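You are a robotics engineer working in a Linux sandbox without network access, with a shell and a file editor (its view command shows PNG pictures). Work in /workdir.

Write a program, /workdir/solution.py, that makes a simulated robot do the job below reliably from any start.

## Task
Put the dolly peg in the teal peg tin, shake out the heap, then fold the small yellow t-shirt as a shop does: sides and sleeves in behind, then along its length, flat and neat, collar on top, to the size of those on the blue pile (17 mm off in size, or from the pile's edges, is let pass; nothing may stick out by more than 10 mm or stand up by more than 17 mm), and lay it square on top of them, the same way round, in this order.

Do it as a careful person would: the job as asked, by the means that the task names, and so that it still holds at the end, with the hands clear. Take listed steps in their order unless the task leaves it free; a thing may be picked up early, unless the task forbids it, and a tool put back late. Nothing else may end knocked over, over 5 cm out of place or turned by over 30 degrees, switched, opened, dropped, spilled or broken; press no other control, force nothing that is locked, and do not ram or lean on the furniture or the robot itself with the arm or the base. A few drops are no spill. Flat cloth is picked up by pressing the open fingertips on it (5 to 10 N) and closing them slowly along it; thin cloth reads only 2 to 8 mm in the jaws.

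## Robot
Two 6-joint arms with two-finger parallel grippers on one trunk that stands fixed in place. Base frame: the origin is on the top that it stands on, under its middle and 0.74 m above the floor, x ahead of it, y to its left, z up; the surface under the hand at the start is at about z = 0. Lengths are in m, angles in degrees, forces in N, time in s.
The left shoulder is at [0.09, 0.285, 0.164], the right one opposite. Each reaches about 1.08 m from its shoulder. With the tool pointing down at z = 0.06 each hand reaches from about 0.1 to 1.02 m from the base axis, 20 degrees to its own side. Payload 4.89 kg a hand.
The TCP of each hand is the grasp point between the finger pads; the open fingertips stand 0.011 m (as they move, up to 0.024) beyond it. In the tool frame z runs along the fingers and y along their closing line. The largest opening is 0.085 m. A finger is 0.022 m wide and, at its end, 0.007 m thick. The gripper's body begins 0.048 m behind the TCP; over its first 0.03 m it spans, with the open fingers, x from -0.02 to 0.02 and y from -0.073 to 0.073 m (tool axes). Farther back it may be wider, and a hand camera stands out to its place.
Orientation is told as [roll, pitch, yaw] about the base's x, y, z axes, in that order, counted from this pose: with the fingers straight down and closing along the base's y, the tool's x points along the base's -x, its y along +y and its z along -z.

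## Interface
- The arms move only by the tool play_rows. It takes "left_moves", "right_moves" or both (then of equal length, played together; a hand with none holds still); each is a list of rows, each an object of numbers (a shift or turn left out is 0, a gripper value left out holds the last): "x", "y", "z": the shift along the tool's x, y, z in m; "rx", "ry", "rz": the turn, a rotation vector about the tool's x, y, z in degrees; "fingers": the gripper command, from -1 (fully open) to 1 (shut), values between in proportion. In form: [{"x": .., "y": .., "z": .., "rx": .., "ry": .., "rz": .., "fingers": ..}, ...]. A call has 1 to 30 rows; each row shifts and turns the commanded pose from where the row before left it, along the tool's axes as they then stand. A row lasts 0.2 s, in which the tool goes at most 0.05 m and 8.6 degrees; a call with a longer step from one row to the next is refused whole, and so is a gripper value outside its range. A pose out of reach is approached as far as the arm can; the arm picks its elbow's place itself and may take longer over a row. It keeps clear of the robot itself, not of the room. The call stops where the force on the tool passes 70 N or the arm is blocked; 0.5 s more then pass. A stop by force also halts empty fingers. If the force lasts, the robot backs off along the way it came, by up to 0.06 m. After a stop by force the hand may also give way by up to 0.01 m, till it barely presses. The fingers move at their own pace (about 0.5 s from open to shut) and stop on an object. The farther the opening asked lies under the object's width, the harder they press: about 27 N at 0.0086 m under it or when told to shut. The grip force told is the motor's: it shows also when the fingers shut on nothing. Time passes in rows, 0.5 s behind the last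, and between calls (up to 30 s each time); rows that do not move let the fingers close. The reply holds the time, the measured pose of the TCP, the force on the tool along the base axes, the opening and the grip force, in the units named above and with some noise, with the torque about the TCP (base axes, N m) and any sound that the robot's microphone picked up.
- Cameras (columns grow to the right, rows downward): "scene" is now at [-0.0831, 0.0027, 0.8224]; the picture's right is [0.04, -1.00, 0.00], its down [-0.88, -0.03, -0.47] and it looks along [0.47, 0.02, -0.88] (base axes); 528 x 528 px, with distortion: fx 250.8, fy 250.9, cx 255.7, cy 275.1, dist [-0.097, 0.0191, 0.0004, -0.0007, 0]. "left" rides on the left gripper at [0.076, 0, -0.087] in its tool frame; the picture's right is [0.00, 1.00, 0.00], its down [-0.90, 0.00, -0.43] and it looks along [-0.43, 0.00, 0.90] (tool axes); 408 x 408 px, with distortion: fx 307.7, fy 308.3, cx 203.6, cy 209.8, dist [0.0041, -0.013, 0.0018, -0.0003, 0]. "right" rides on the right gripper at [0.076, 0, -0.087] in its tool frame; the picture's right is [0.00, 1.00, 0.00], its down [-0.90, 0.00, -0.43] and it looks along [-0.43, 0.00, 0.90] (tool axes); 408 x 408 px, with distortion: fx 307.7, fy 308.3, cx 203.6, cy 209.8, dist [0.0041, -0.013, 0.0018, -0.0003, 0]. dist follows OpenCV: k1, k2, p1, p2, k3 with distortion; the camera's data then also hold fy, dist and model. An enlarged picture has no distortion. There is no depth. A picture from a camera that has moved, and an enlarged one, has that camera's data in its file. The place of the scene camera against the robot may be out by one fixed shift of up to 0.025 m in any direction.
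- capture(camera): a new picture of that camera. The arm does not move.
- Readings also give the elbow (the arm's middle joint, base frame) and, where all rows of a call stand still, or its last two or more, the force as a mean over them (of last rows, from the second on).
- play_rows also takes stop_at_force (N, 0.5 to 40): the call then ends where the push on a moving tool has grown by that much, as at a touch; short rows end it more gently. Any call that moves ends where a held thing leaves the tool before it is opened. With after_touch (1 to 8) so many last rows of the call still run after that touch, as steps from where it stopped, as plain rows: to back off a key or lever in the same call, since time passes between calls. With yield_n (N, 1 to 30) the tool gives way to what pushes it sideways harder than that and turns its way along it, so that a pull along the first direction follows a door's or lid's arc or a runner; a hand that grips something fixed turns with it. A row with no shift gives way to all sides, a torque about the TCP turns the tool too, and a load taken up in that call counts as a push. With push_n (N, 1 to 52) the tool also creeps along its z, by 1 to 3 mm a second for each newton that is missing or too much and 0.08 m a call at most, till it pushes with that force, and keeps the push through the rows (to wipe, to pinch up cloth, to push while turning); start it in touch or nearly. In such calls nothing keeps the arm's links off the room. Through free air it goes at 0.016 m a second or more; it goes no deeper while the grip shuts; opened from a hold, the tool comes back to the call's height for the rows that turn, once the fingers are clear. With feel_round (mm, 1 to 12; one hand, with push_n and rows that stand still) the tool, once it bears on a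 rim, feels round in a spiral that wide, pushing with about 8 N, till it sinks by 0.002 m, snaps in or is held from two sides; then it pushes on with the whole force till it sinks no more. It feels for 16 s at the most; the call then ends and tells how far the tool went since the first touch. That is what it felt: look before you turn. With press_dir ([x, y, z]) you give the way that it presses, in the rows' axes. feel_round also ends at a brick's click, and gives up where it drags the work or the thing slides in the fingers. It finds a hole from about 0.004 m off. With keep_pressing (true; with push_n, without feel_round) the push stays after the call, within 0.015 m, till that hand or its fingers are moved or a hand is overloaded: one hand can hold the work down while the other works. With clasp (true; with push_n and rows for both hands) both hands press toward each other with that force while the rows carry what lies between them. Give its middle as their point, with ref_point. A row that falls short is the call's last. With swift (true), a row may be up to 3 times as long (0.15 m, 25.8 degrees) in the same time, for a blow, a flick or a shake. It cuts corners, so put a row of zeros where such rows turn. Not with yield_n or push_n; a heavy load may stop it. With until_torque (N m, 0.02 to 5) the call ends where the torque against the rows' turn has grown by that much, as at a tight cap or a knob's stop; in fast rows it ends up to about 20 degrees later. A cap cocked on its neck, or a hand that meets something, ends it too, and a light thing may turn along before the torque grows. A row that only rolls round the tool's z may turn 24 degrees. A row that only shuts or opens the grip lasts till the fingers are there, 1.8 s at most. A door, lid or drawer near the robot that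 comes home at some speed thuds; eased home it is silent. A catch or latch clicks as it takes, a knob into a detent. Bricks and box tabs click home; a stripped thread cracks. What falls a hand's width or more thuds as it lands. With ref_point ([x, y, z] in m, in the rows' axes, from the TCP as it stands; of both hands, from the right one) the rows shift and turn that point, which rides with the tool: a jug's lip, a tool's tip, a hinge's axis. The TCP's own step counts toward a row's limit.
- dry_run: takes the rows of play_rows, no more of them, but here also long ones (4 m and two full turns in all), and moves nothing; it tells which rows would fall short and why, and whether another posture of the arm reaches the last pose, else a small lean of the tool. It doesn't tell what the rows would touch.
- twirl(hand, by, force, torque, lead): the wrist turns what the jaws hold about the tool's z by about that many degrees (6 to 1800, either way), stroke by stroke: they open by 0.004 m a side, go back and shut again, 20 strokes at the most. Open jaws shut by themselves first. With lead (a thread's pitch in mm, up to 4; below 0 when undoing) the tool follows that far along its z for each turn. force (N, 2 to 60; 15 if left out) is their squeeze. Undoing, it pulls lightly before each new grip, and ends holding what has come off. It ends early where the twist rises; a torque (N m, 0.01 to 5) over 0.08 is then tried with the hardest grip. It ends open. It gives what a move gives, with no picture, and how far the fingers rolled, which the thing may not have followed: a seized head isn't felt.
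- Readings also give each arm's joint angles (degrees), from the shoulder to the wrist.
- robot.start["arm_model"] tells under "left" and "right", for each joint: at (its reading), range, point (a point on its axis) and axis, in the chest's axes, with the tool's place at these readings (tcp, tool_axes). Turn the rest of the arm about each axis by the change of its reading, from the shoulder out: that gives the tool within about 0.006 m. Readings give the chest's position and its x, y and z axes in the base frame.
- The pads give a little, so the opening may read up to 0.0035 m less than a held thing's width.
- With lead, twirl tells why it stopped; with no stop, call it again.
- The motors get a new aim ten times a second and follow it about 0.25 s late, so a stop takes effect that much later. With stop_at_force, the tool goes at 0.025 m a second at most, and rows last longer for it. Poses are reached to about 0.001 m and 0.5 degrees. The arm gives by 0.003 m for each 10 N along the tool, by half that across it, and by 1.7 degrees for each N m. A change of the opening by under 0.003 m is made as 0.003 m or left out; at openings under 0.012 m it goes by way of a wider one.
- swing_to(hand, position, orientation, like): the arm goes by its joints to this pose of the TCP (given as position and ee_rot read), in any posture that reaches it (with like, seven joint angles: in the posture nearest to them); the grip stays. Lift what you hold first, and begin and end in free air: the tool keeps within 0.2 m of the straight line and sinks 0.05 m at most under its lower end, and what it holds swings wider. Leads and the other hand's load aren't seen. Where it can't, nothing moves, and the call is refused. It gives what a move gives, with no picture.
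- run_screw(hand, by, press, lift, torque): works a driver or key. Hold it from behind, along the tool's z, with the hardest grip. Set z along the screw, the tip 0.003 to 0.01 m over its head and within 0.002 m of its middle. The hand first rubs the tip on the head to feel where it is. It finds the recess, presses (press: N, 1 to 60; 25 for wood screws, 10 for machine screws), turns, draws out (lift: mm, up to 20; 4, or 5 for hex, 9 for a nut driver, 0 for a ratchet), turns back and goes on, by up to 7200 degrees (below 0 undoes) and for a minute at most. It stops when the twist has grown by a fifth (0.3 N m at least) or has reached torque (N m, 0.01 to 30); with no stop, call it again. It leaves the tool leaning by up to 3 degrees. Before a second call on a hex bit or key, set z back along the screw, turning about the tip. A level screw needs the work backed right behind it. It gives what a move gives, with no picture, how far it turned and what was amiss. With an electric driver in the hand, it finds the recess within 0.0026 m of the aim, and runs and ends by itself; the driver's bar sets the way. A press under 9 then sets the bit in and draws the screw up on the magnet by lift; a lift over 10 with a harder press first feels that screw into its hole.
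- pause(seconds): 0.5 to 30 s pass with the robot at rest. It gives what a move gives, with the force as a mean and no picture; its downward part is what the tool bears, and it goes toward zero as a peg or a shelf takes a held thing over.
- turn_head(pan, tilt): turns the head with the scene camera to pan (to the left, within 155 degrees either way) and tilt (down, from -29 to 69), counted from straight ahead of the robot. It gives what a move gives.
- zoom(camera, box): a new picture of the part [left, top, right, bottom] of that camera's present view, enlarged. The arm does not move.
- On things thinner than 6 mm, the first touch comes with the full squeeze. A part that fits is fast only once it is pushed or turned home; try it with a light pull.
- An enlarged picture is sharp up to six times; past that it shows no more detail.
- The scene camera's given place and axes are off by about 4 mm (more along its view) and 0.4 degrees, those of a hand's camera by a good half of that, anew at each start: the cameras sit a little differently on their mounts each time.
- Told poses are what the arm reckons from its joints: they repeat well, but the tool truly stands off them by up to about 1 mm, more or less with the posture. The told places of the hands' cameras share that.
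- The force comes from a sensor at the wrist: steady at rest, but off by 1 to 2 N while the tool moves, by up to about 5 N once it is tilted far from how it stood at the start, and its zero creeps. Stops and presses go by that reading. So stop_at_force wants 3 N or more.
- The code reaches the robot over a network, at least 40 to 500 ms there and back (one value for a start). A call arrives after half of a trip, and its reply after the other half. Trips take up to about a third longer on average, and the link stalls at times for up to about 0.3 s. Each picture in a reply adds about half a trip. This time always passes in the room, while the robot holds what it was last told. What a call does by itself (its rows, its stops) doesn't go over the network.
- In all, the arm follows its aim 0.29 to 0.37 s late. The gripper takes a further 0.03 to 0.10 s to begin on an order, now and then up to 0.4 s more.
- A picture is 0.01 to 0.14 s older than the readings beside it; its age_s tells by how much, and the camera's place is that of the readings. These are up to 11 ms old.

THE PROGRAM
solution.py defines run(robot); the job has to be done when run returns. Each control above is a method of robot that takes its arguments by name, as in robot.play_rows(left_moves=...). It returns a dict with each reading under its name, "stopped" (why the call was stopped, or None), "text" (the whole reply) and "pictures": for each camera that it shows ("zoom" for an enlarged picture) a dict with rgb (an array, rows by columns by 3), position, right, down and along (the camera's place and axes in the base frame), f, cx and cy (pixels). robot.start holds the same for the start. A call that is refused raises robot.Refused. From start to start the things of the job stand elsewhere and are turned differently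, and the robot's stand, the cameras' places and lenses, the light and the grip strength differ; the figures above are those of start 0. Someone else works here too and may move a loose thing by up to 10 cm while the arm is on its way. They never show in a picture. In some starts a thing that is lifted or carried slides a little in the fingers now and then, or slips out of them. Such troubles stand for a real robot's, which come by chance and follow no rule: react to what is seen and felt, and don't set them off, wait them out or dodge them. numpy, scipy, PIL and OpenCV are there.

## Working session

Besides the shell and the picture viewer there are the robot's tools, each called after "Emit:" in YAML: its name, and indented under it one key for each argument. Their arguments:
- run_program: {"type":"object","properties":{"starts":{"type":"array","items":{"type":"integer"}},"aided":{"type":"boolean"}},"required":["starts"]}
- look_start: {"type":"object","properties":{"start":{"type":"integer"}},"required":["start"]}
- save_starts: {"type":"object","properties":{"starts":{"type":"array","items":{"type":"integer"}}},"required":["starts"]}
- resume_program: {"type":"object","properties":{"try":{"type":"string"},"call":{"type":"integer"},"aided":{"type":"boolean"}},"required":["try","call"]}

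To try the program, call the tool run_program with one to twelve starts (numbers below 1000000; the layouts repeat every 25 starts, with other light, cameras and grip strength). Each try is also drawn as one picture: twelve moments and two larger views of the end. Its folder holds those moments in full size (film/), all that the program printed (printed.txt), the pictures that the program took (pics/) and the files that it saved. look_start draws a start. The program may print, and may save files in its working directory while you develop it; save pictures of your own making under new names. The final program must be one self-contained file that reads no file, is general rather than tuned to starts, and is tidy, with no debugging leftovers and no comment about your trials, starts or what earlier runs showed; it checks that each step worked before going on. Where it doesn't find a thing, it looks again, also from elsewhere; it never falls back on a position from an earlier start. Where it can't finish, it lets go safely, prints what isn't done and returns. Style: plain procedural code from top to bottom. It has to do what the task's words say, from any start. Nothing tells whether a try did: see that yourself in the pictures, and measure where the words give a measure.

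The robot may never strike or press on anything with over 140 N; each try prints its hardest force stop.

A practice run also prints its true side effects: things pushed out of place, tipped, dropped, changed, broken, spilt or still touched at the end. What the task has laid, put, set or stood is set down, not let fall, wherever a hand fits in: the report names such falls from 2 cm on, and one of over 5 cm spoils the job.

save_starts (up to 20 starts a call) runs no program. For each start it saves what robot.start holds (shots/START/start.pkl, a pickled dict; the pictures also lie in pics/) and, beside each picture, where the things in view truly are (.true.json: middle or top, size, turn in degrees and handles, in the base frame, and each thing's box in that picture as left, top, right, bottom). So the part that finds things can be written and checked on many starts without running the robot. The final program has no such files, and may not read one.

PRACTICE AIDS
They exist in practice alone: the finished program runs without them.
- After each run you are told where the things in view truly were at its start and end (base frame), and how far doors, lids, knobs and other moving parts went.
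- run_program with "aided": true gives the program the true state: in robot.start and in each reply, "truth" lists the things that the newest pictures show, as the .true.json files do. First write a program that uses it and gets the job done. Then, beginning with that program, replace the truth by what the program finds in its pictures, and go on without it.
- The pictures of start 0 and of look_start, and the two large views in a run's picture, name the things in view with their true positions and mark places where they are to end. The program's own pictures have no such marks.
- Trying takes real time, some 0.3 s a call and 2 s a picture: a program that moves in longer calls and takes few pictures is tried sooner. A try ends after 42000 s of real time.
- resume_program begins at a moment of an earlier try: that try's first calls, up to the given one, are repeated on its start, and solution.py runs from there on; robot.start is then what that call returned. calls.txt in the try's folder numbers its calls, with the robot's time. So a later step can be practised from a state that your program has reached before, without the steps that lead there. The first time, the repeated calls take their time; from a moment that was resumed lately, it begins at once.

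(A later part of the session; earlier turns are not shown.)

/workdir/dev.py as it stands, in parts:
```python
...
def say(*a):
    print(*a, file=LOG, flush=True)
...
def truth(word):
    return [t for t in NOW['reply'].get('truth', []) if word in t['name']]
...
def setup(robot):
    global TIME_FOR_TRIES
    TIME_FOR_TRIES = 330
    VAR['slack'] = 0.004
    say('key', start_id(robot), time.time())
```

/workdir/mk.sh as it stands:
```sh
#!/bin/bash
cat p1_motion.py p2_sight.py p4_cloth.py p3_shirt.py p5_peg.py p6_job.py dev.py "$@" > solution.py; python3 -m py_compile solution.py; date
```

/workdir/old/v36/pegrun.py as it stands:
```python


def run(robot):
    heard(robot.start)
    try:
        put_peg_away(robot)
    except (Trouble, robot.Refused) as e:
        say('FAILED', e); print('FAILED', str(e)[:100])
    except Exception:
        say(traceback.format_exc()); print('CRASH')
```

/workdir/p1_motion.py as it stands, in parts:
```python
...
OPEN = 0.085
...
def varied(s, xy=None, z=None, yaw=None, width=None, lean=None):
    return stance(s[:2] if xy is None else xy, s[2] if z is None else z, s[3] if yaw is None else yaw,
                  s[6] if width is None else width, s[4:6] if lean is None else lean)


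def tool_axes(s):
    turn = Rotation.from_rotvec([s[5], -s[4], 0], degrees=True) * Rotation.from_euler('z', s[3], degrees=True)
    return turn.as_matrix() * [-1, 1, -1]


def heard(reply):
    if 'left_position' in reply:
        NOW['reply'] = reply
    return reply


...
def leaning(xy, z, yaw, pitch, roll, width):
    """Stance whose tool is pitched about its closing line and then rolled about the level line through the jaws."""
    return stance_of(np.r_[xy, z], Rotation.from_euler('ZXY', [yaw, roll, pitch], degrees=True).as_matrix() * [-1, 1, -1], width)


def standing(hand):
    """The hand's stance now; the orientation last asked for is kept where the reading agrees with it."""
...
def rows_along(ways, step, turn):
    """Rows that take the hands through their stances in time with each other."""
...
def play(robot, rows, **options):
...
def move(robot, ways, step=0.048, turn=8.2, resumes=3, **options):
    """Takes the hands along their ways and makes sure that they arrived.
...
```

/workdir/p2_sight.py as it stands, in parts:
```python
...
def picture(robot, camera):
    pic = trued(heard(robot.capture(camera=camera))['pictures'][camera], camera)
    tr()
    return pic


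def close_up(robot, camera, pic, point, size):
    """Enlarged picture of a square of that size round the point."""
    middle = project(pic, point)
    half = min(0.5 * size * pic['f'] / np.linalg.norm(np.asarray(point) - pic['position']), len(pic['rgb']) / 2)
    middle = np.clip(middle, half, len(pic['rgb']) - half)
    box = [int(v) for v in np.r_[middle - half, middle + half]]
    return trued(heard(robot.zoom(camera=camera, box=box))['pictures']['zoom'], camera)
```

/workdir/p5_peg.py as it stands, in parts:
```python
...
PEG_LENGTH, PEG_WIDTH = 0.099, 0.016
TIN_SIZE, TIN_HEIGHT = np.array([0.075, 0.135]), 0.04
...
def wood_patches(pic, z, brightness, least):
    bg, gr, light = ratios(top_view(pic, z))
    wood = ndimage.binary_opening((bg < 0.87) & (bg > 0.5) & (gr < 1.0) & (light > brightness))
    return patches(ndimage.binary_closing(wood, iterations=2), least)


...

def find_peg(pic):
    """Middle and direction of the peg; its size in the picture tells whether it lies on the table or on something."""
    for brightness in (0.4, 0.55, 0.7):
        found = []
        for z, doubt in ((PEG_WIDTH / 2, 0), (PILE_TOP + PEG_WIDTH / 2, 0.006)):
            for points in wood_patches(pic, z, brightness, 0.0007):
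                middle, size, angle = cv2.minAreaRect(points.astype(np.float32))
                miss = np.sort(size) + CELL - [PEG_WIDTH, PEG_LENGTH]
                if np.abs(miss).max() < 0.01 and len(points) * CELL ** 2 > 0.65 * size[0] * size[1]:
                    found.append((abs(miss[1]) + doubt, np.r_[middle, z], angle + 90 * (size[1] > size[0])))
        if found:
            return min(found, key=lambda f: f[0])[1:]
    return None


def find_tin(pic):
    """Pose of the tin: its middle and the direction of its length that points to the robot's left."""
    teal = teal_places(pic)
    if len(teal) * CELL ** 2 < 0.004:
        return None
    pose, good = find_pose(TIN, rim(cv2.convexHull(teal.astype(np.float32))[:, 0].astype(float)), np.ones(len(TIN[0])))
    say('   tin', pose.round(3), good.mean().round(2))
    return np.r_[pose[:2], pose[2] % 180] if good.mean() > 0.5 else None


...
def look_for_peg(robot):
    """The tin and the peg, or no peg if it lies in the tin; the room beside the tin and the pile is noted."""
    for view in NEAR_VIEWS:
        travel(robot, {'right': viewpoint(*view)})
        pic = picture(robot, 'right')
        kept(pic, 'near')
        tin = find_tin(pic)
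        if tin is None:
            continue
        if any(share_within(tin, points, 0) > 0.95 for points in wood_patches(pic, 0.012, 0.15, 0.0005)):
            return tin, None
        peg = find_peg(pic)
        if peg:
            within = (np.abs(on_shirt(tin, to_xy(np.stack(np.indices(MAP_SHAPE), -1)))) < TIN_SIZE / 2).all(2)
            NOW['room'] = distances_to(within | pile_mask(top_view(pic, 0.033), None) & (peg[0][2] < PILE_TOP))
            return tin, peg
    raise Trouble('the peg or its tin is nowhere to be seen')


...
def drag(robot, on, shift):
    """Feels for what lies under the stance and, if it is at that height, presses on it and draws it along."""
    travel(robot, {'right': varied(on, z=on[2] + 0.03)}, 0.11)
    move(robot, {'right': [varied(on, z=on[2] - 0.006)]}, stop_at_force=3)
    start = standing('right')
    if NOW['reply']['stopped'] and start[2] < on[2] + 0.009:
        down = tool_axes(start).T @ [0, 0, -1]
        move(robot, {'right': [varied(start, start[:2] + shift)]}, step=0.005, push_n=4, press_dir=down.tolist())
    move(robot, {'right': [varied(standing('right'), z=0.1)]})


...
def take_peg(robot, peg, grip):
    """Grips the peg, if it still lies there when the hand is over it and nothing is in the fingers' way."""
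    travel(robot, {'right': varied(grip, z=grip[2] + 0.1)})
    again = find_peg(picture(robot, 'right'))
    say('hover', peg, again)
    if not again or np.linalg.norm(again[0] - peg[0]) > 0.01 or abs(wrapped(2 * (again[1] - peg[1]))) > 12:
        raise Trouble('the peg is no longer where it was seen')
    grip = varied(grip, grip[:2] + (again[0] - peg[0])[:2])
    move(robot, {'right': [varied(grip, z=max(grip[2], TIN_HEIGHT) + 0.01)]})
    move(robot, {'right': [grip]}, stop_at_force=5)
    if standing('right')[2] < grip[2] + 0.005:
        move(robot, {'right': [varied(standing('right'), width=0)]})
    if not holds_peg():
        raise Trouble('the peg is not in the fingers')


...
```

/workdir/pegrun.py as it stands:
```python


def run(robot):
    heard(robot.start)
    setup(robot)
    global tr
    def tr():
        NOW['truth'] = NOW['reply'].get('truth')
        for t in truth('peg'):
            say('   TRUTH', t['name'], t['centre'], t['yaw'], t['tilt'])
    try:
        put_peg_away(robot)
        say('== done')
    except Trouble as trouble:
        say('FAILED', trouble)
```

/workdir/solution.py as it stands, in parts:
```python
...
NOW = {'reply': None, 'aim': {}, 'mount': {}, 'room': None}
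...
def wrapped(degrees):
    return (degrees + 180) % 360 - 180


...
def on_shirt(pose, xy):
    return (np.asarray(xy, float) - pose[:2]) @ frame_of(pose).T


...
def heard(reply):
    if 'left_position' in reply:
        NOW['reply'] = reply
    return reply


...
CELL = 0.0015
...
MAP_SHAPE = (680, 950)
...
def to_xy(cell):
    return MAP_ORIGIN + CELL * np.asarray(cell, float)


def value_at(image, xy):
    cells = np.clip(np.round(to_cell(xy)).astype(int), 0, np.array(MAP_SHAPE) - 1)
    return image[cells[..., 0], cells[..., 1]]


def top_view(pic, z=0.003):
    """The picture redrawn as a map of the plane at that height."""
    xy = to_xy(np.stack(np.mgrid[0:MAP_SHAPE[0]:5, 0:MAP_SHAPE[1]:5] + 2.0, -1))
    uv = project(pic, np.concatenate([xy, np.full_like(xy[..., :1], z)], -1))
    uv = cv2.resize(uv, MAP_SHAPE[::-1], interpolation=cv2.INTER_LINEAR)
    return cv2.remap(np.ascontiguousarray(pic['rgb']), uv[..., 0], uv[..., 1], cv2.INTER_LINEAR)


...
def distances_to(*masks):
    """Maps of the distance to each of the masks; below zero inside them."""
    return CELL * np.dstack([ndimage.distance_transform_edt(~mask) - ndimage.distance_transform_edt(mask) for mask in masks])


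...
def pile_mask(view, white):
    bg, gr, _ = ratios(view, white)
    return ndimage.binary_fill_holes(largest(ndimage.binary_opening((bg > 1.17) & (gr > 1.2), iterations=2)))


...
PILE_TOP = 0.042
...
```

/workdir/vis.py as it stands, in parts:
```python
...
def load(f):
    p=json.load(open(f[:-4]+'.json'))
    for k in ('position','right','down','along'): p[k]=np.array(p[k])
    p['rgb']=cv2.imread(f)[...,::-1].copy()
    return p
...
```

View /workdir/runs/043_start93/film.png

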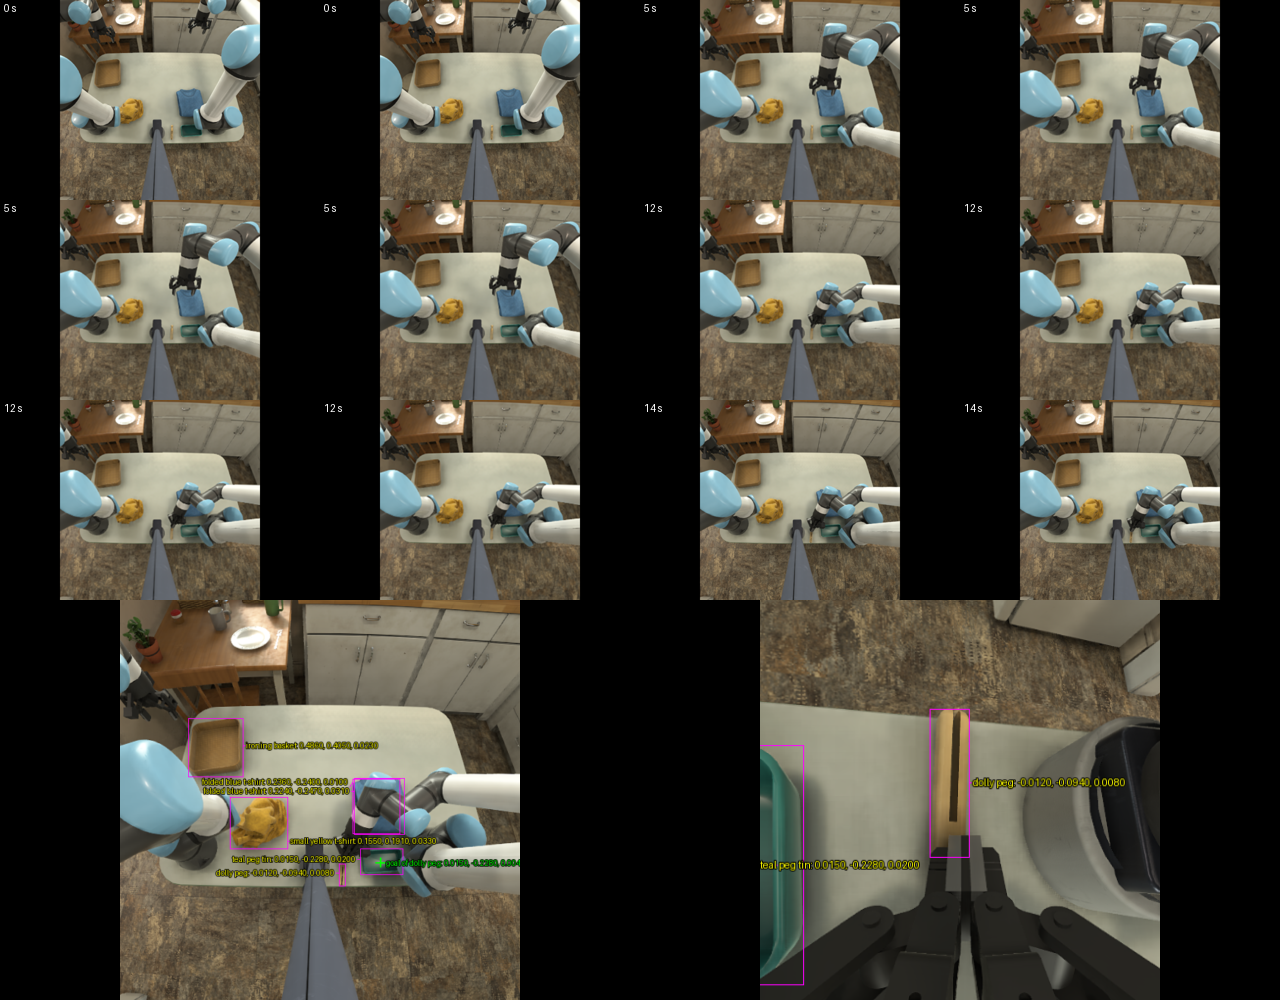

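```bash
cd /workdir && tail -4 runs/043_start93/calls.txt; cat > tmp/probe.py <<'E'


def run(robot):
    heard(robot.start)
    setup(robot)
    s = standing('right')
    for k in range(1, 19):
        r = play(robot, rows_along({'right': [varied(s, s[:2] + k / 18 * np.array([-0.035, 0.01]), s[2] + 0.004)]}, 0.01, 5), stop_at_force=6)
        say(r['right_joint angles'], r['right_torque'])
        if r['stopped']:
            break
    for name, v in (('a', leaning((0.25, 0.12), 0.2, 40, 55, 0, OPEN)), ('b', leaning((0.3, -0.02), 0.25, 10, 50, 0, OPEN))):
        try:
            move(robot, {'left': [v]})
            cv2.imwrite('look_%s.png' % name, picture(robot, 'left')['rgb'][..., ::-1])
        except Trouble as t:
            say(t)
    pic = picture(robot, 'scene')
    cv2.imwrite('look_c.png', close_up(robot, 'scene', pic, np.array([0.05, -0.15, 0.15]), 0.45)['rgb'][..., ::-1])
E
./mk.sh tmp/probe.py
```

```text
34 7.6 s dry_run
35 9.9 s play_rows
36 12.2 s play_rows
37 14.2 s play_rows
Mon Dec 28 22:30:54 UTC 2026
```

Emit:
resume_program:
  try: "043_start93"
  call: 36
  aided: true

```text
start 93: the program ran to its end; ended at 34 s after 24 calls; force stops 0; side effects: none; picture: runs/044_start93/film.png
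truly, at the start (base frame, m): dolly peg middle [0.008, -0.1, 0.008], turned -5.0 degrees; tin top [0.015, -0.228, 0.004], turned -87.0 degrees; small yellow t-shirt middle [0.155, 0.191, 0.033], its own corners (two of the hem, then the upper outer ends) [[0.223, 0.191, 0.001], [0.164, 0.189, 0.001], [0.121, 0.29, 0.001], [0.21, 0.113, 0.001]], the middle of its top edge [0.066, 0.197, 0.008], 19% lying open; ironing basket middle [0.486, 0.405, 0.023], turned 8.0 degrees
truly, at the end (base frame, m): dolly peg middle [0.01, -0.1, 0.008], turned -5.0 degrees; tin top [0.015, -0.228, 0.004], turned -87.0 degrees; small yellow t-shirt middle [0.155, 0.191, 0.033], its own corners (two of the hem, then the upper outer ends) [[0.223, 0.191, 0.001], [0.164, 0.189, 0.001], [0.121, 0.29, 0.001], [0.21, 0.113, 0.001]], the middle of its top edge [0.066, 0.197, 0.008], 19% lying open; teal peg tin middle [0.015, -0.228, 0.02], turned -87.0 degrees; folded blue t-shirt middle [0.224, -0.247, 0.031], turned -86.0 degrees; folded blue t-shirt middle [0.236, -0.24, 0.01], turned -88.0 degrees
```

```bash
cd /workdir && cut -c1-220 runs/044_start93/log.txt | grep -v TRUTH | tail -22; python3 - <<'E'
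import cv2,glob,numpy as np
ims=[cv2.resize(cv2.imread(f),(600,600)) for f in sorted(glob.glob('/workdir/runs/044_start93/look_*.png'))]
cv2.imwrite('/workdir/tmp/a.png',np.hstack(ims))
E
```

```text
  t=20.5 (97134) r [0.035, -0.1021, 0.0444] [23, 36, 9] w=0.0000 F=[1.6, 0.4, -0.4] 
[35.1, -11.5, 0.0, 155.1, 120.5, 54.5, 25.5] [0.03, 0.16, 0.08]
  t=21.4 (97136) r [0.0327, -0.1007, 0.0443] [23, 36, 10] w=0.0000 F=[1.6, -0.6, -1.2] 
[35.6, -11.4, 0.0, 155.2, 121.1, 54.3, 26.2] [0.18, 0.23, -0.02]
  t=22.4 (97138) r [0.0305, -0.101, 0.0443] [23, 36, 9] w=0.0000 F=[1.1, 0.2, -1.4] 
[35.8, -11.8, 0.0, 155.6, 121.5, 54.0, 26.9] [0.08, 0.21, 0.05]
  t=23.3 (97140) r [0.0287, -0.1008, 0.0442] [23, 36, 10] w=0.0000 F=[2.0, -0.2, -1.1] 
[36.2, -11.6, 0.0, 155.5, 121.5, 54.0, 26.8] [0.12, 0.25, 0.03]
  t=24.2 (97143) r [0.0266, -0.1, 0.0443] [23, 36, 9] w=0.0000 F=[1.8, -0.5, -1.1] 
[36.7, -11.5, 0.0, 155.6, 122.0, 53.9, 27.4] [0.15, 0.25, 0.0]
  t=25.2 (97145) r [0.0257, -0.0988, 0.0443] [23, 36, 10] w=0.0000 F=[1.4, -0.3, -1.4] 
[37.0, -11.3, 0.0, 155.6, 122.4, 53.7, 27.8] [0.14, 0.22, 0.0]
  t=26.1 (97147) r [0.0225, -0.0987, 0.0453] [23, 36, 10] w=0.0000 F=[1.6, -0.3, -1.4] 
[37.5, -11.8, 0.0, 155.7, 122.5, 53.6, 28.3] [0.15, 0.25, 0.0]
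  t=27.0 (97149) r [0.0208, -0.098, 0.0442] [23, 36, 9] w=0.0000 F=[2.6, -0.4, -1.0] 
[37.9, -11.4, 0.0, 155.8, 123.3, 53.4, 28.8] [0.13, 0.32, 0.05]
  t=28.0 (97151) r [0.0195, -0.098, 0.0442] [23, 36, 10] w=0.0000 F=[1.9, -0.6, -0.7] 
[38.1, -11.4, 0.0, 155.9, 123.4, 53.3, 29.0] [0.13, 0.22, 0.0]
  t=28.9 (97152) r [0.0168, -0.0962, 0.0441] [23, 36, 9] w=0.0000 F=[1.3, -0.4, -1.4] 
[38.8, -11.1, 0.0, 156.0, 124.3, 53.1, 29.9] [0.15, 0.23, -0.02]
  t=31.4 (97157) l [0.2636, 0.1319, 0.2137] [0, 55, 40] w=0.0852 F=[-0.4, -0.5, 1.6] 
  t=33.1 (97161) l [0.3179, -0.0178, 0.2636] [0, 50, 10] w=0.0852 F=[-1.4, -0.7, 0.9] 
```

View /workdir/tmp/a.png

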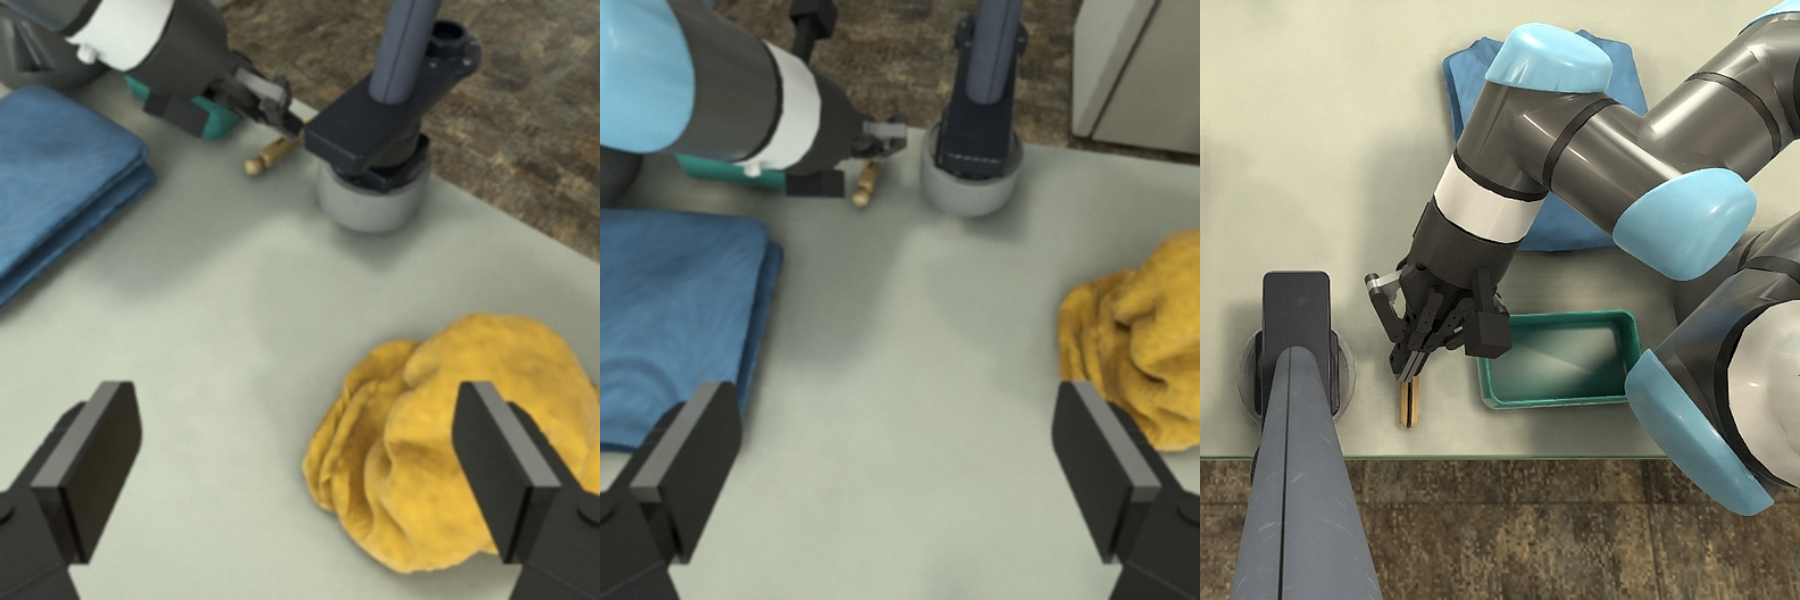

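```bash
cd /workdir && cat > tmp/probe.py <<'E'


def run(robot):
    heard(robot.start)
    setup(robot)
    s = standing('right')
    down = tool_axes(s).T @ [0, 0, -1]
    for k in range(1, 5):
        r = play(robot, rows_along({'right': [varied(standing('right'), s[:2] + k / 4 * np.array([-0.035, 0.01]))]}, 0.005, 5), stop_at_force=15, push_n=4, press_dir=down.tolist())
        say(r['right_torque'])
        if r['stopped']:
            break
    move(robot, {'left': [leaning((0.2, 0.1), 0.1, 45, 68, 0, OPEN)]})
    pic = picture(robot, 'left')
    cv2.imwrite('look_a.png', close_up(robot, 'left', pic, np.array([0.05, -0.13, 0.05]), 0.22)['rgb'][..., ::-1])
    say(truth('peg'))
E
./mk.sh tmp/probe.py
```

```text
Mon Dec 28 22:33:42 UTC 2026
```

Emit:
resume_program:
  try: "043_start93"
  call: 36
  aided: true

```text
start 93: the program ran to its end; ended at 20 s after 7 calls; force stops 0; side effects: ws peg is still touched; picture: runs/045_start93/film.png
truly, at the start (base frame, m): dolly peg middle [0.008, -0.1, 0.008], turned -5.0 degrees; tin top [0.015, -0.228, 0.004], turned -87.0 degrees; small yellow t-shirt middle [0.155, 0.191, 0.033], its own corners (two of the hem, then the upper outer ends) [[0.223, 0.191, 0.001], [0.164, 0.189, 0.001], [0.121, 0.29, 0.001], [0.21, 0.113, 0.001]], the middle of its top edge [0.066, 0.197, 0.008], 19% lying open; ironing basket middle [0.486, 0.405, 0.023], turned 8.0 degrees
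truly, at the end (base frame, m): dolly peg middle [-0.02, -0.09, 0.008], turned -5.0 degrees; tin top [0.015, -0.228, 0.004], turned -87.0 degrees; small yellow t-shirt middle [0.155, 0.191, 0.033], its own corners (two of the hem, then the upper outer ends) [[0.223, 0.191, 0.001], [0.164, 0.189, 0.001], [0.121, 0.29, 0.001], [0.21, 0.113, 0.001]], the middle of its top edge [0.066, 0.197, 0.008], 19% lying open; teal peg tin middle [0.015, -0.228, 0.02], turned -87.0 degrees; folded blue t-shirt middle [0.224, -0.247, 0.031], turned -86.0 degrees; folded blue t-shirt middle [0.236, -0.24, 0.01], turned -88.0 degrees; ironing basket middle [0.486, 0.405, 0.023], turned 8.0 degrees
```

```bash
cd /workdir && cut -c1-260 runs/045_start93/log.txt | grep -v TRUTH | tail -22; cp runs/045_start93/look_a.png tmp/a.png
```

```text
key 5 1798497243.291463
  t=13.3 (97245) r [0.0451, -0.1043, 0.0395] [23, 36, 9] w=0.0000 F=[2.9, -0.5, 3.8] 
[0.09, 0.12, 0.01]
  t=14.6 (97248) r [0.0339, -0.1024, 0.0397] [23, 36, 9] w=0.0000 F=[2.6, -0.1, 2.2] 
[0.21, 0.2, -0.04]
  t=15.7 (97251) r [0.0261, -0.0991, 0.04] [23, 36, 9] w=0.0000 F=[4.1, -0.5, 5.9] 
[0.1, 0.16, 0.03]
  t=16.9 (97254) r [0.0176, -0.0967, 0.04] [23, 36, 9] w=0.0000 F=[4.6, -0.8, 5.7] 
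[0.09, 0.23, 0.05]
  t=19.7 (97261) l [0.2148, 0.1154, 0.1086] [0, 68, 46] w=0.0852 F=[-0.8, -1.0, 2.0] 
[{'name': 'dolly peg', 'centre': [-0.02, -0.09, 0.008], 'size': [0.099, 0.016, 0.016], 'yaw': -5.0, 'tilt': 0, 'foot_top_z': [0.0, 0.016]}, {'name': 'teal peg tin', 'centre': [0.015, -0.228, 0.02], 'size': [0.135, 0.075, 0.04], 'yaw': -87.0, 'tilt': 0, 'foot_t
```

View /workdir/tmp/a.png

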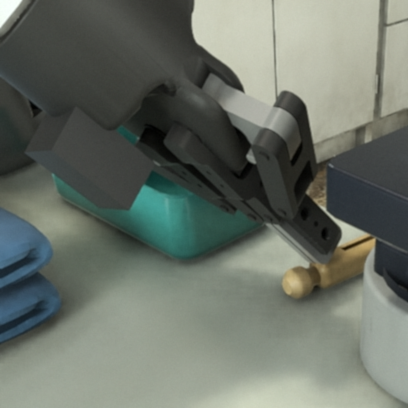

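```bash
cd /workdir && sed -i "s/step=0.005, push_n=4, press_dir=down.tolist())/step=0.005, push_n=4, press_dir=down.tolist(), stop_at_force=15)/" p5_peg.py && ./mk.sh pegrun.py; tail -3 runs/045_start93/calls.txt
```

```text
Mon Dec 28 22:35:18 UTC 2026
41 19.7 s play_rows
42 19.8 s capture
43 20.0 s zoom
```

Emit:
resume_program:
  try: "045_start93"
  call: 41
  aided: true

```text
start 93: the program ran to its end; ended at 120 s after 130 calls; force stops 0; side effects: none; picture: runs/046_start93/film.png
truly, at the start (base frame, m): dolly peg middle [0.008, -0.1, 0.008], turned -5.0 degrees; tin top [0.015, -0.228, 0.004], turned -87.0 degrees; small yellow t-shirt middle [0.155, 0.191, 0.033], its own corners (two of the hem, then the upper outer ends) [[0.223, 0.191, 0.001], [0.164, 0.189, 0.001], [0.121, 0.29, 0.001], [0.21, 0.113, 0.001]], the middle of its top edge [0.066, 0.197, 0.008], 19% lying open; ironing basket middle [0.486, 0.405, 0.023], turned 8.0 degrees
truly, at the end (base frame, m): dolly peg middle [0.013, -0.228, 0.012], turned -87.0 degrees; tin top [0.015, -0.228, 0.004], turned -87.0 degrees; small yellow t-shirt middle [0.155, 0.191, 0.033], its own corners (two of the hem, then the upper outer ends) [[0.223, 0.191, 0.001], [0.164, 0.189, 0.001], [0.121, 0.29, 0.001], [0.21, 0.113, 0.001]], the middle of its top edge [0.066, 0.197, 0.008], 19% lying open; ironing basket middle [0.486, 0.405, 0.023], turned 8.0 degrees; folded blue t-shirt middle [0.224, -0.247, 0.031], turned -86.0 degrees; folded blue t-shirt middle [0.236, -0.24, 0.01], turned -88.0 degrees; teal peg tin middle [0.015, -0.228, 0.02], turned -87.0 degrees
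Putting the peg away: the peg is no longer where it was seen.
Putting the peg away: the peg is no longer where it was seen.
Putting the peg away: the peg is no longer where it was seen.
Putting the peg away: the peg is no longer where it was seen.
Putting the peg away: the peg is no longer where it was seen.
```

```bash
cd /workdir && cut -c1-200 runs/046_start93/log.txt | grep -v '^   clear\|dry: right\|TRUTH teal' | head -60
```

```text
key 11 1798497397.5454483
  t=23.1 (97404) l [0.4206, 0.479, 0.2741] [0, 0, 0] w=0.0852 F=[-0.1, -0.3, 0.1] r [0.1615, -0.1294, 0.2875] [0, 25, 0] w=0.0852 F=[1.2, -0.5, -1.0] 
   TRUTH dolly peg [-0.021, -0.091, 0.008] -5.0 0
   tin [ 1.20000e-02 -2.28000e-01  2.72215e+02] 0.9
   dry: every row is in reach
   dry: every row is in reach
PLAN 22 0.02 [-0.043, -0.087, 0.007, 173.082, 22.848, 7.551, 0.036] [0.012, -0.208, 0.009, 92.215, 0.85, -21.984, 0.0]
  t=31.0 (97421) l [0.4205, 0.4789, 0.2739] [0, 0, 0] w=0.0852 F=[-0.4, -0.4, 0.1] r [-0.0519, -0.0903, 0.1282] [-10, 22, 171] w=0.0360 F=[-1.4, 0.6, 0.9] 
   TRUTH dolly peg [-0.021, -0.091, 0.008] -5.0 0
hover (array([-0.02337945, -0.08848874,  0.008     ]), 175.03025817871094) (array([-0.02682408, -0.09386134,  0.05      ]), 178.63607025146484)
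TROUBLE the peg is no longer where it was seen
  t=37.0 (97433) l [0.4205, 0.4789, 0.2739] [0, 0, 0] w=0.0852 F=[-0.4, -0.4, 0.1] r [0.1627, -0.1286, 0.2891] [-1, 25, 0] w=0.0852 F=[0.3, -0.4, -1.7] 
   TRUTH dolly peg [-0.021, -0.091, 0.008] -5.0 0
   tin [ 1.20000e-02 -2.28000e-01  2.72177e+02] 0.9
   dry: every row is in reach
   dry: every row is in reach
PLAN 22 0.02 [-0.043, -0.087, 0.007, 172.195, 22.962, 7.197, 0.036] [0.012, -0.208, 0.009, 92.177, 0.836, -21.984, 0.0]
  t=44.8 (97451) l [0.4206, 0.4809, 0.2741] [0, 0, 0] w=0.0852 F=[-0.2, -0.3, 0.3] r [-0.0519, -0.0899, 0.128] [-10, 22, 170] w=0.0360 F=[-1.7, -0.1, -0.7] 
   TRUTH dolly peg [-0.021, -0.091, 0.008] -5.0 0
hover (array([-0.02342566, -0.08871276,  0.008     ]), 174.14398956298828) (array([-0.02677517, -0.09431726,  0.05      ]), 177.9174346923828)
TROUBLE the peg is no longer where it was seen
  t=50.5 (97464) l [0.4205, 0.481, 0.2721] [0, 0, 0] w=0.0852 F=[-0.2, -0.5, 0.6] r [0.1618, -0.1293, 0.2893] [-1, 25, 0] w=0.0852 F=[-0.2, -1.1, -0.7] 
   TRUTH dolly peg [-0.021, -0.091, 0.008] -5.0 0
   tin [ 1.2000e-02 -2.2800e-01  9.2257e+01] 0.91
   dry: every row is in reach
   dry: every row is in reach
PLAN 22 0.02 [-0.043, -0.087, 0.007, 173.152, 22.838, 7.579, 0.036] [0.012, -0.208, 0.009, 92.257, 0.867, -21.983, 0.0]
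  t=58.4 (97481) l [0.4205, 0.4809, 0.272] [0, 0, 0] w=0.0852 F=[-0.3, -0.2, 0.2] r [-0.053, -0.0907, 0.1279] [-10, 22, 171] w=0.0360 F=[-1.1, 0.0, -0.5] 
   TRUTH dolly peg [-0.021, -0.091, 0.008] -5.0 0
hover (array([-0.02336852, -0.08838271,  0.008     ]), 175.1009063720703) (array([-0.02762533, -0.09439318,  0.05      ]), 178.9583740234375)
TROUBLE the peg is no longer where it was seen
  t=64.4 (97495) l [0.4205, 0.481, 0.2721] [0, 0, 0] w=0.0852 F=[-0.3, -0.4, 0.4] r [0.1631, -0.1297, 0.289] [-1, 25, 0] w=0.0852 F=[1.3, -1.0, -0.6] 
   TRUTH dolly peg [-0.021, -0.091, 0.008] -5.0 0
   tin [ 1.2000e-02 -2.2800e-01  9.2129e+01] 0.9
   dry: every row is in reach
   dry: every row is in reach
PLAN 22 0.02 [-0.043, -0.087, 0.007, 173.009, 22.857, 7.522, 0.036] [0.012, -0.208, 0.009, 92.129, 0.817, -21.985, 0.0]
  t=72.5 (97517) l [0.4205, 0.4809, 0.272] [0, 0, 0] w=0.0852 F=[-0.2, -0.4, 0.3] r [-0.0525, -0.0892, 0.1278] [-10, 22, 171] w=0.0360 F=[-0.8, -0.3, 0.0] 
   TRUTH dolly peg [-0.021, -0.091, 0.008] -5.0 0
hover (array([-0.02339098, -0.08859786,  0.008     ]), 174.95755004882812) (array([-0.02684822, -0.09382163,  0.05      ]), 178.69805145263672)
TROUBLE the peg is no longer where it was seen
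  t=78.5 (97531) l [0.4205, 0.481, 0.2721] [0, 0, 0] w=0.0852 F=[-0.4, -0.3, 0.2] r [0.1629, -0.1297, 0.2893] [0, 25, 0] w=0.0852 F=[0.5, -0.1, -1.3] 
   TRUTH dolly peg [-0.021, -0.091, 0.008] -5.0 0
   tin [ 1.2000e-02 -2.2800e-01  9.2151e+01] 0.9
   dry: every row is in reach
   dry: every row is in reach
PLAN 22 0.02 [-0.043, -0.087, 0.007, 172.341, 22.943, 7.255, 0.036] [0.012, -0.208, 0.009, 92.151, 0.826, -21.984, 0.0]
  t=86.3 (97550) l [0.4205, 0.481, 0.272] [0, 0, 0] w=0.0852 F=[-0.4, -0.3, 0.3] r [-0.0515, -0.0901, 0.1285] [-10, 22, 170] w=0.0360 F=[-1.2, 0.1, -0.2] 
   TRUTH dolly peg [-0.021, -0.091, 0.008] -5.0 0
hover (array([-0.02304208, -0.08867078,  0.008     ]), 174.2894287109375) (array([-0.02677517, -0.09431726,  0.05      ]), 177.9174346923828)
TROUBLE the peg is no longer where it was seen
  t=92.2 (97566) l [0.4205, 0.4809, 0.2721] [0, 0, 0] w=0.0852 F=[-0.2, -0.2, 0.6] r [0.1631, -0.1287, 0.2894] [-1, 25, 0] w=0.0852 F=[0.7, -1.9, -1.5] 
   TRUTH dolly peg [-0.021, -0.091, 0.008] -5.0 0
   tin [ 1.30e-02 -2.28e-01  9.23e+01] 0.9
   dry: every row is in reach
   dry: every row is in reach
PLAN 22 0.02 [-0.043, -0.087, 0.007, 172.857, 22.877, 7.461, 0.036] [0.012, -0.208, 0.009, 92.3, 0.883, -21.982, 0.0]
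  t=100.1 (97592) l [0.4205, 0.481, 0.272] [0, 0, 0] w=0.0852 F=[-0.5, -0.2, 0.2] r [-0.0526, -0.0906, 0.1277] [-11, 22, 171] w=0.0364 F=[-0.1, 0.5, -0.8] 
   TRUTH dolly peg [-0.021, -0.091, 0.008] -5.0 0
hover (array([-0.02305328, -0.08858607,  0.008     ]), 174.8055648803711) (array([-0.02441159, -0.09061912,  0.008     ]), 177.1844482421875)
```

```bash
cd /workdir && python3 - <<'E'
s=open('p5_peg.py').read()
a=s.index('def find_peg'); b=s.index('def find_tin')
s=s[:a]+'''def find_peg(pic, z):
    """Middle and direction of the peg, if it lies at that height."""
    for brightness in (0.4, 0.55, 0.7):
        for points in wood_patches(pic, z, brightness, 0.0007):
            middle, size, angle = cv2.minAreaRect(points.astype(np.float32))
            miss = np.sort(size) + CELL - [PEG_WIDTH, PEG_LENGTH]
            if np.abs(miss).max() < 0.01 and len(points) * CELL ** 2 > 0.65 * size[0] * size[1]:
                return np.r_[middle, z], angle + 90 * (size[1] > size[0])
    return None


'''+s[b:]
s=s.replace('''        peg = find_peg(pic)
        if peg:
            within = (np.abs(on_shirt(tin, to_xy(np.stack(np.indices(MAP_SHAPE), -1)))) < TIN_SIZE / 2).all(2)
            NOW['room'] = distances_to(within | pile_mask(top_view(pic, 0.033), None) & (peg[0][2] < PILE_TOP))
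            return tin, peg
''','''        things = (np.abs(on_shirt(tin, to_xy(np.stack(np.indices(MAP_SHAPE), -1)))) < TIN_SIZE / 2).all(2)
        pile, peg = pile_mask(top_view(pic, 0.033), None), find_peg(pic, PILE_TOP + PEG_WIDTH / 2)
        if not peg or not value_at(pile, peg[0][:2]):
            things, peg = things | pile, find_peg(pic, PEG_WIDTH / 2)
        if peg:
            NOW['room'] = distances_to(things)
            return tin, peg
''')
s=s.replace("again = find_peg(picture(robot, 'right'))","again = find_peg(picture(robot, 'right'), peg[0][2])")
s=s.replace("grip = varied(grip, grip[:2] + (again[0] - peg[0])[:2])","grip = varied(grip, grip[:2] + again[0][:2] - peg[0][:2])")
open('p5_peg.py','w').write(s)
E
./mk.sh pegrun.py; cat > tmp/c.py <<'E'
import sys,os,glob,json,pickle; sys.path.insert(0,'/workdir'); os.chdir('/workdir/tmp')
from solution import *
import solution; solution.say=lambda *a:None
# all stored near views: peg error against the truth
bad=0;n=0;errs=[]
for f in sorted(glob.glob('/workdir/runs/0[234]*_start*/d*_near.pkl')):
    d=pickle.load(open(f,'rb')); pic=d['pic']
    t=[t for t in d['truth'] or [] if t['name']=='dolly peg']
    if not t or t[0]['centre'][2]>0.0095: continue
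    p=find_peg(pic,0.008); q=find_peg(pic,0.05); n+=1
    onp=bool(q) and value_at(pile_mask(top_view(pic,0.033),None),q[0][:2])
    if not p or onp: print(f,p,onp); continue
    errs.append(np.r_[p[0][:2]-t[0]['centre'][:2], wrapped(2*(p[1]-t[0]['yaw']))/2])
errs=np.array(errs); print(n,errs.mean(0).round(4),errs.std(0).round(4),np.abs(errs).max(0).round(4))
for f in sorted(glob.glob('/workdir/runs/046_start93/pics/*_right.json')):
    pic=json.load(open(f)); pic={k:(np.array(v) if isinstance(v,list) else v) for k,v in pic.items()}
    pic['rgb']=cv2.imread(f.replace('.json','.png'))[...,::-1]
    if 'position' in pic and pic['position'][2]<0.3: print(f[-14:],find_peg(pic,0.008))
E
python3 tmp/c.py
```

```text
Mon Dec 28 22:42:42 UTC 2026
/workdir/runs/023_start2/d16_near.pkl None False
/workdir/runs/023_start2/d18_near.pkl None False
161 [-0.0003 -0.0003 -0.284 ] [0.002  0.0021 0.6781] [0.0062 0.0056 2.4926]
068_right.json (array([-0.02370382, -0.0907277 ,  0.008     ]), 177.1844482421875)
090_right.json (array([-0.02377177, -0.09076162,  0.008     ]), 177.0891571044922)
112_right.json (array([-0.02523181, -0.09068608,  0.008     ]), 178.1523895263672)
134_right.json None
156_right.json (array([-0.02355199, -0.09077986,  0.008     ]), 176.18592071533203)
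178_right.json (array([-0.02441159, -0.09061912,  0.008     ]), 177.1844482421875)
184_right.json None
```

```bash
cd /workdir && ls && cat mk.sh && wc -l p*.py dev.py
```

```text
__pycache__
core.py
data14.py
dev.py
e.py
e0.py
fit.py
ghost.py
lib.py
log.txt
look.py
mk.sh
mock.py
mont.py
old
p1_motion.py
p2_sight.py
p3_shirt.py
p4_cloth.py
p5_peg.py
p6_job.py
pegrun.py
pegstage.py
pics
r.py
runs
scan.py
shots
solution.py
start0
tl.py
tmp
tools_m.py
vis.py
vm.py
#!/bin/bash
cat p1_motion.py p2_sight.py p4_cloth.py p3_shirt.py p5_peg.py p6_job.py dev.py "$@" > solution.py; python3 -m py_compile solution.py; date
  205 p1_motion.py
  188 p2_sight.py
  128 p3_shirt.py
  414 p4_cloth.py
  202 p5_peg.py
  176 p6_job.py
   15 pegrun.py
   29 pegstage.py
   67 dev.py
 1424 total
```

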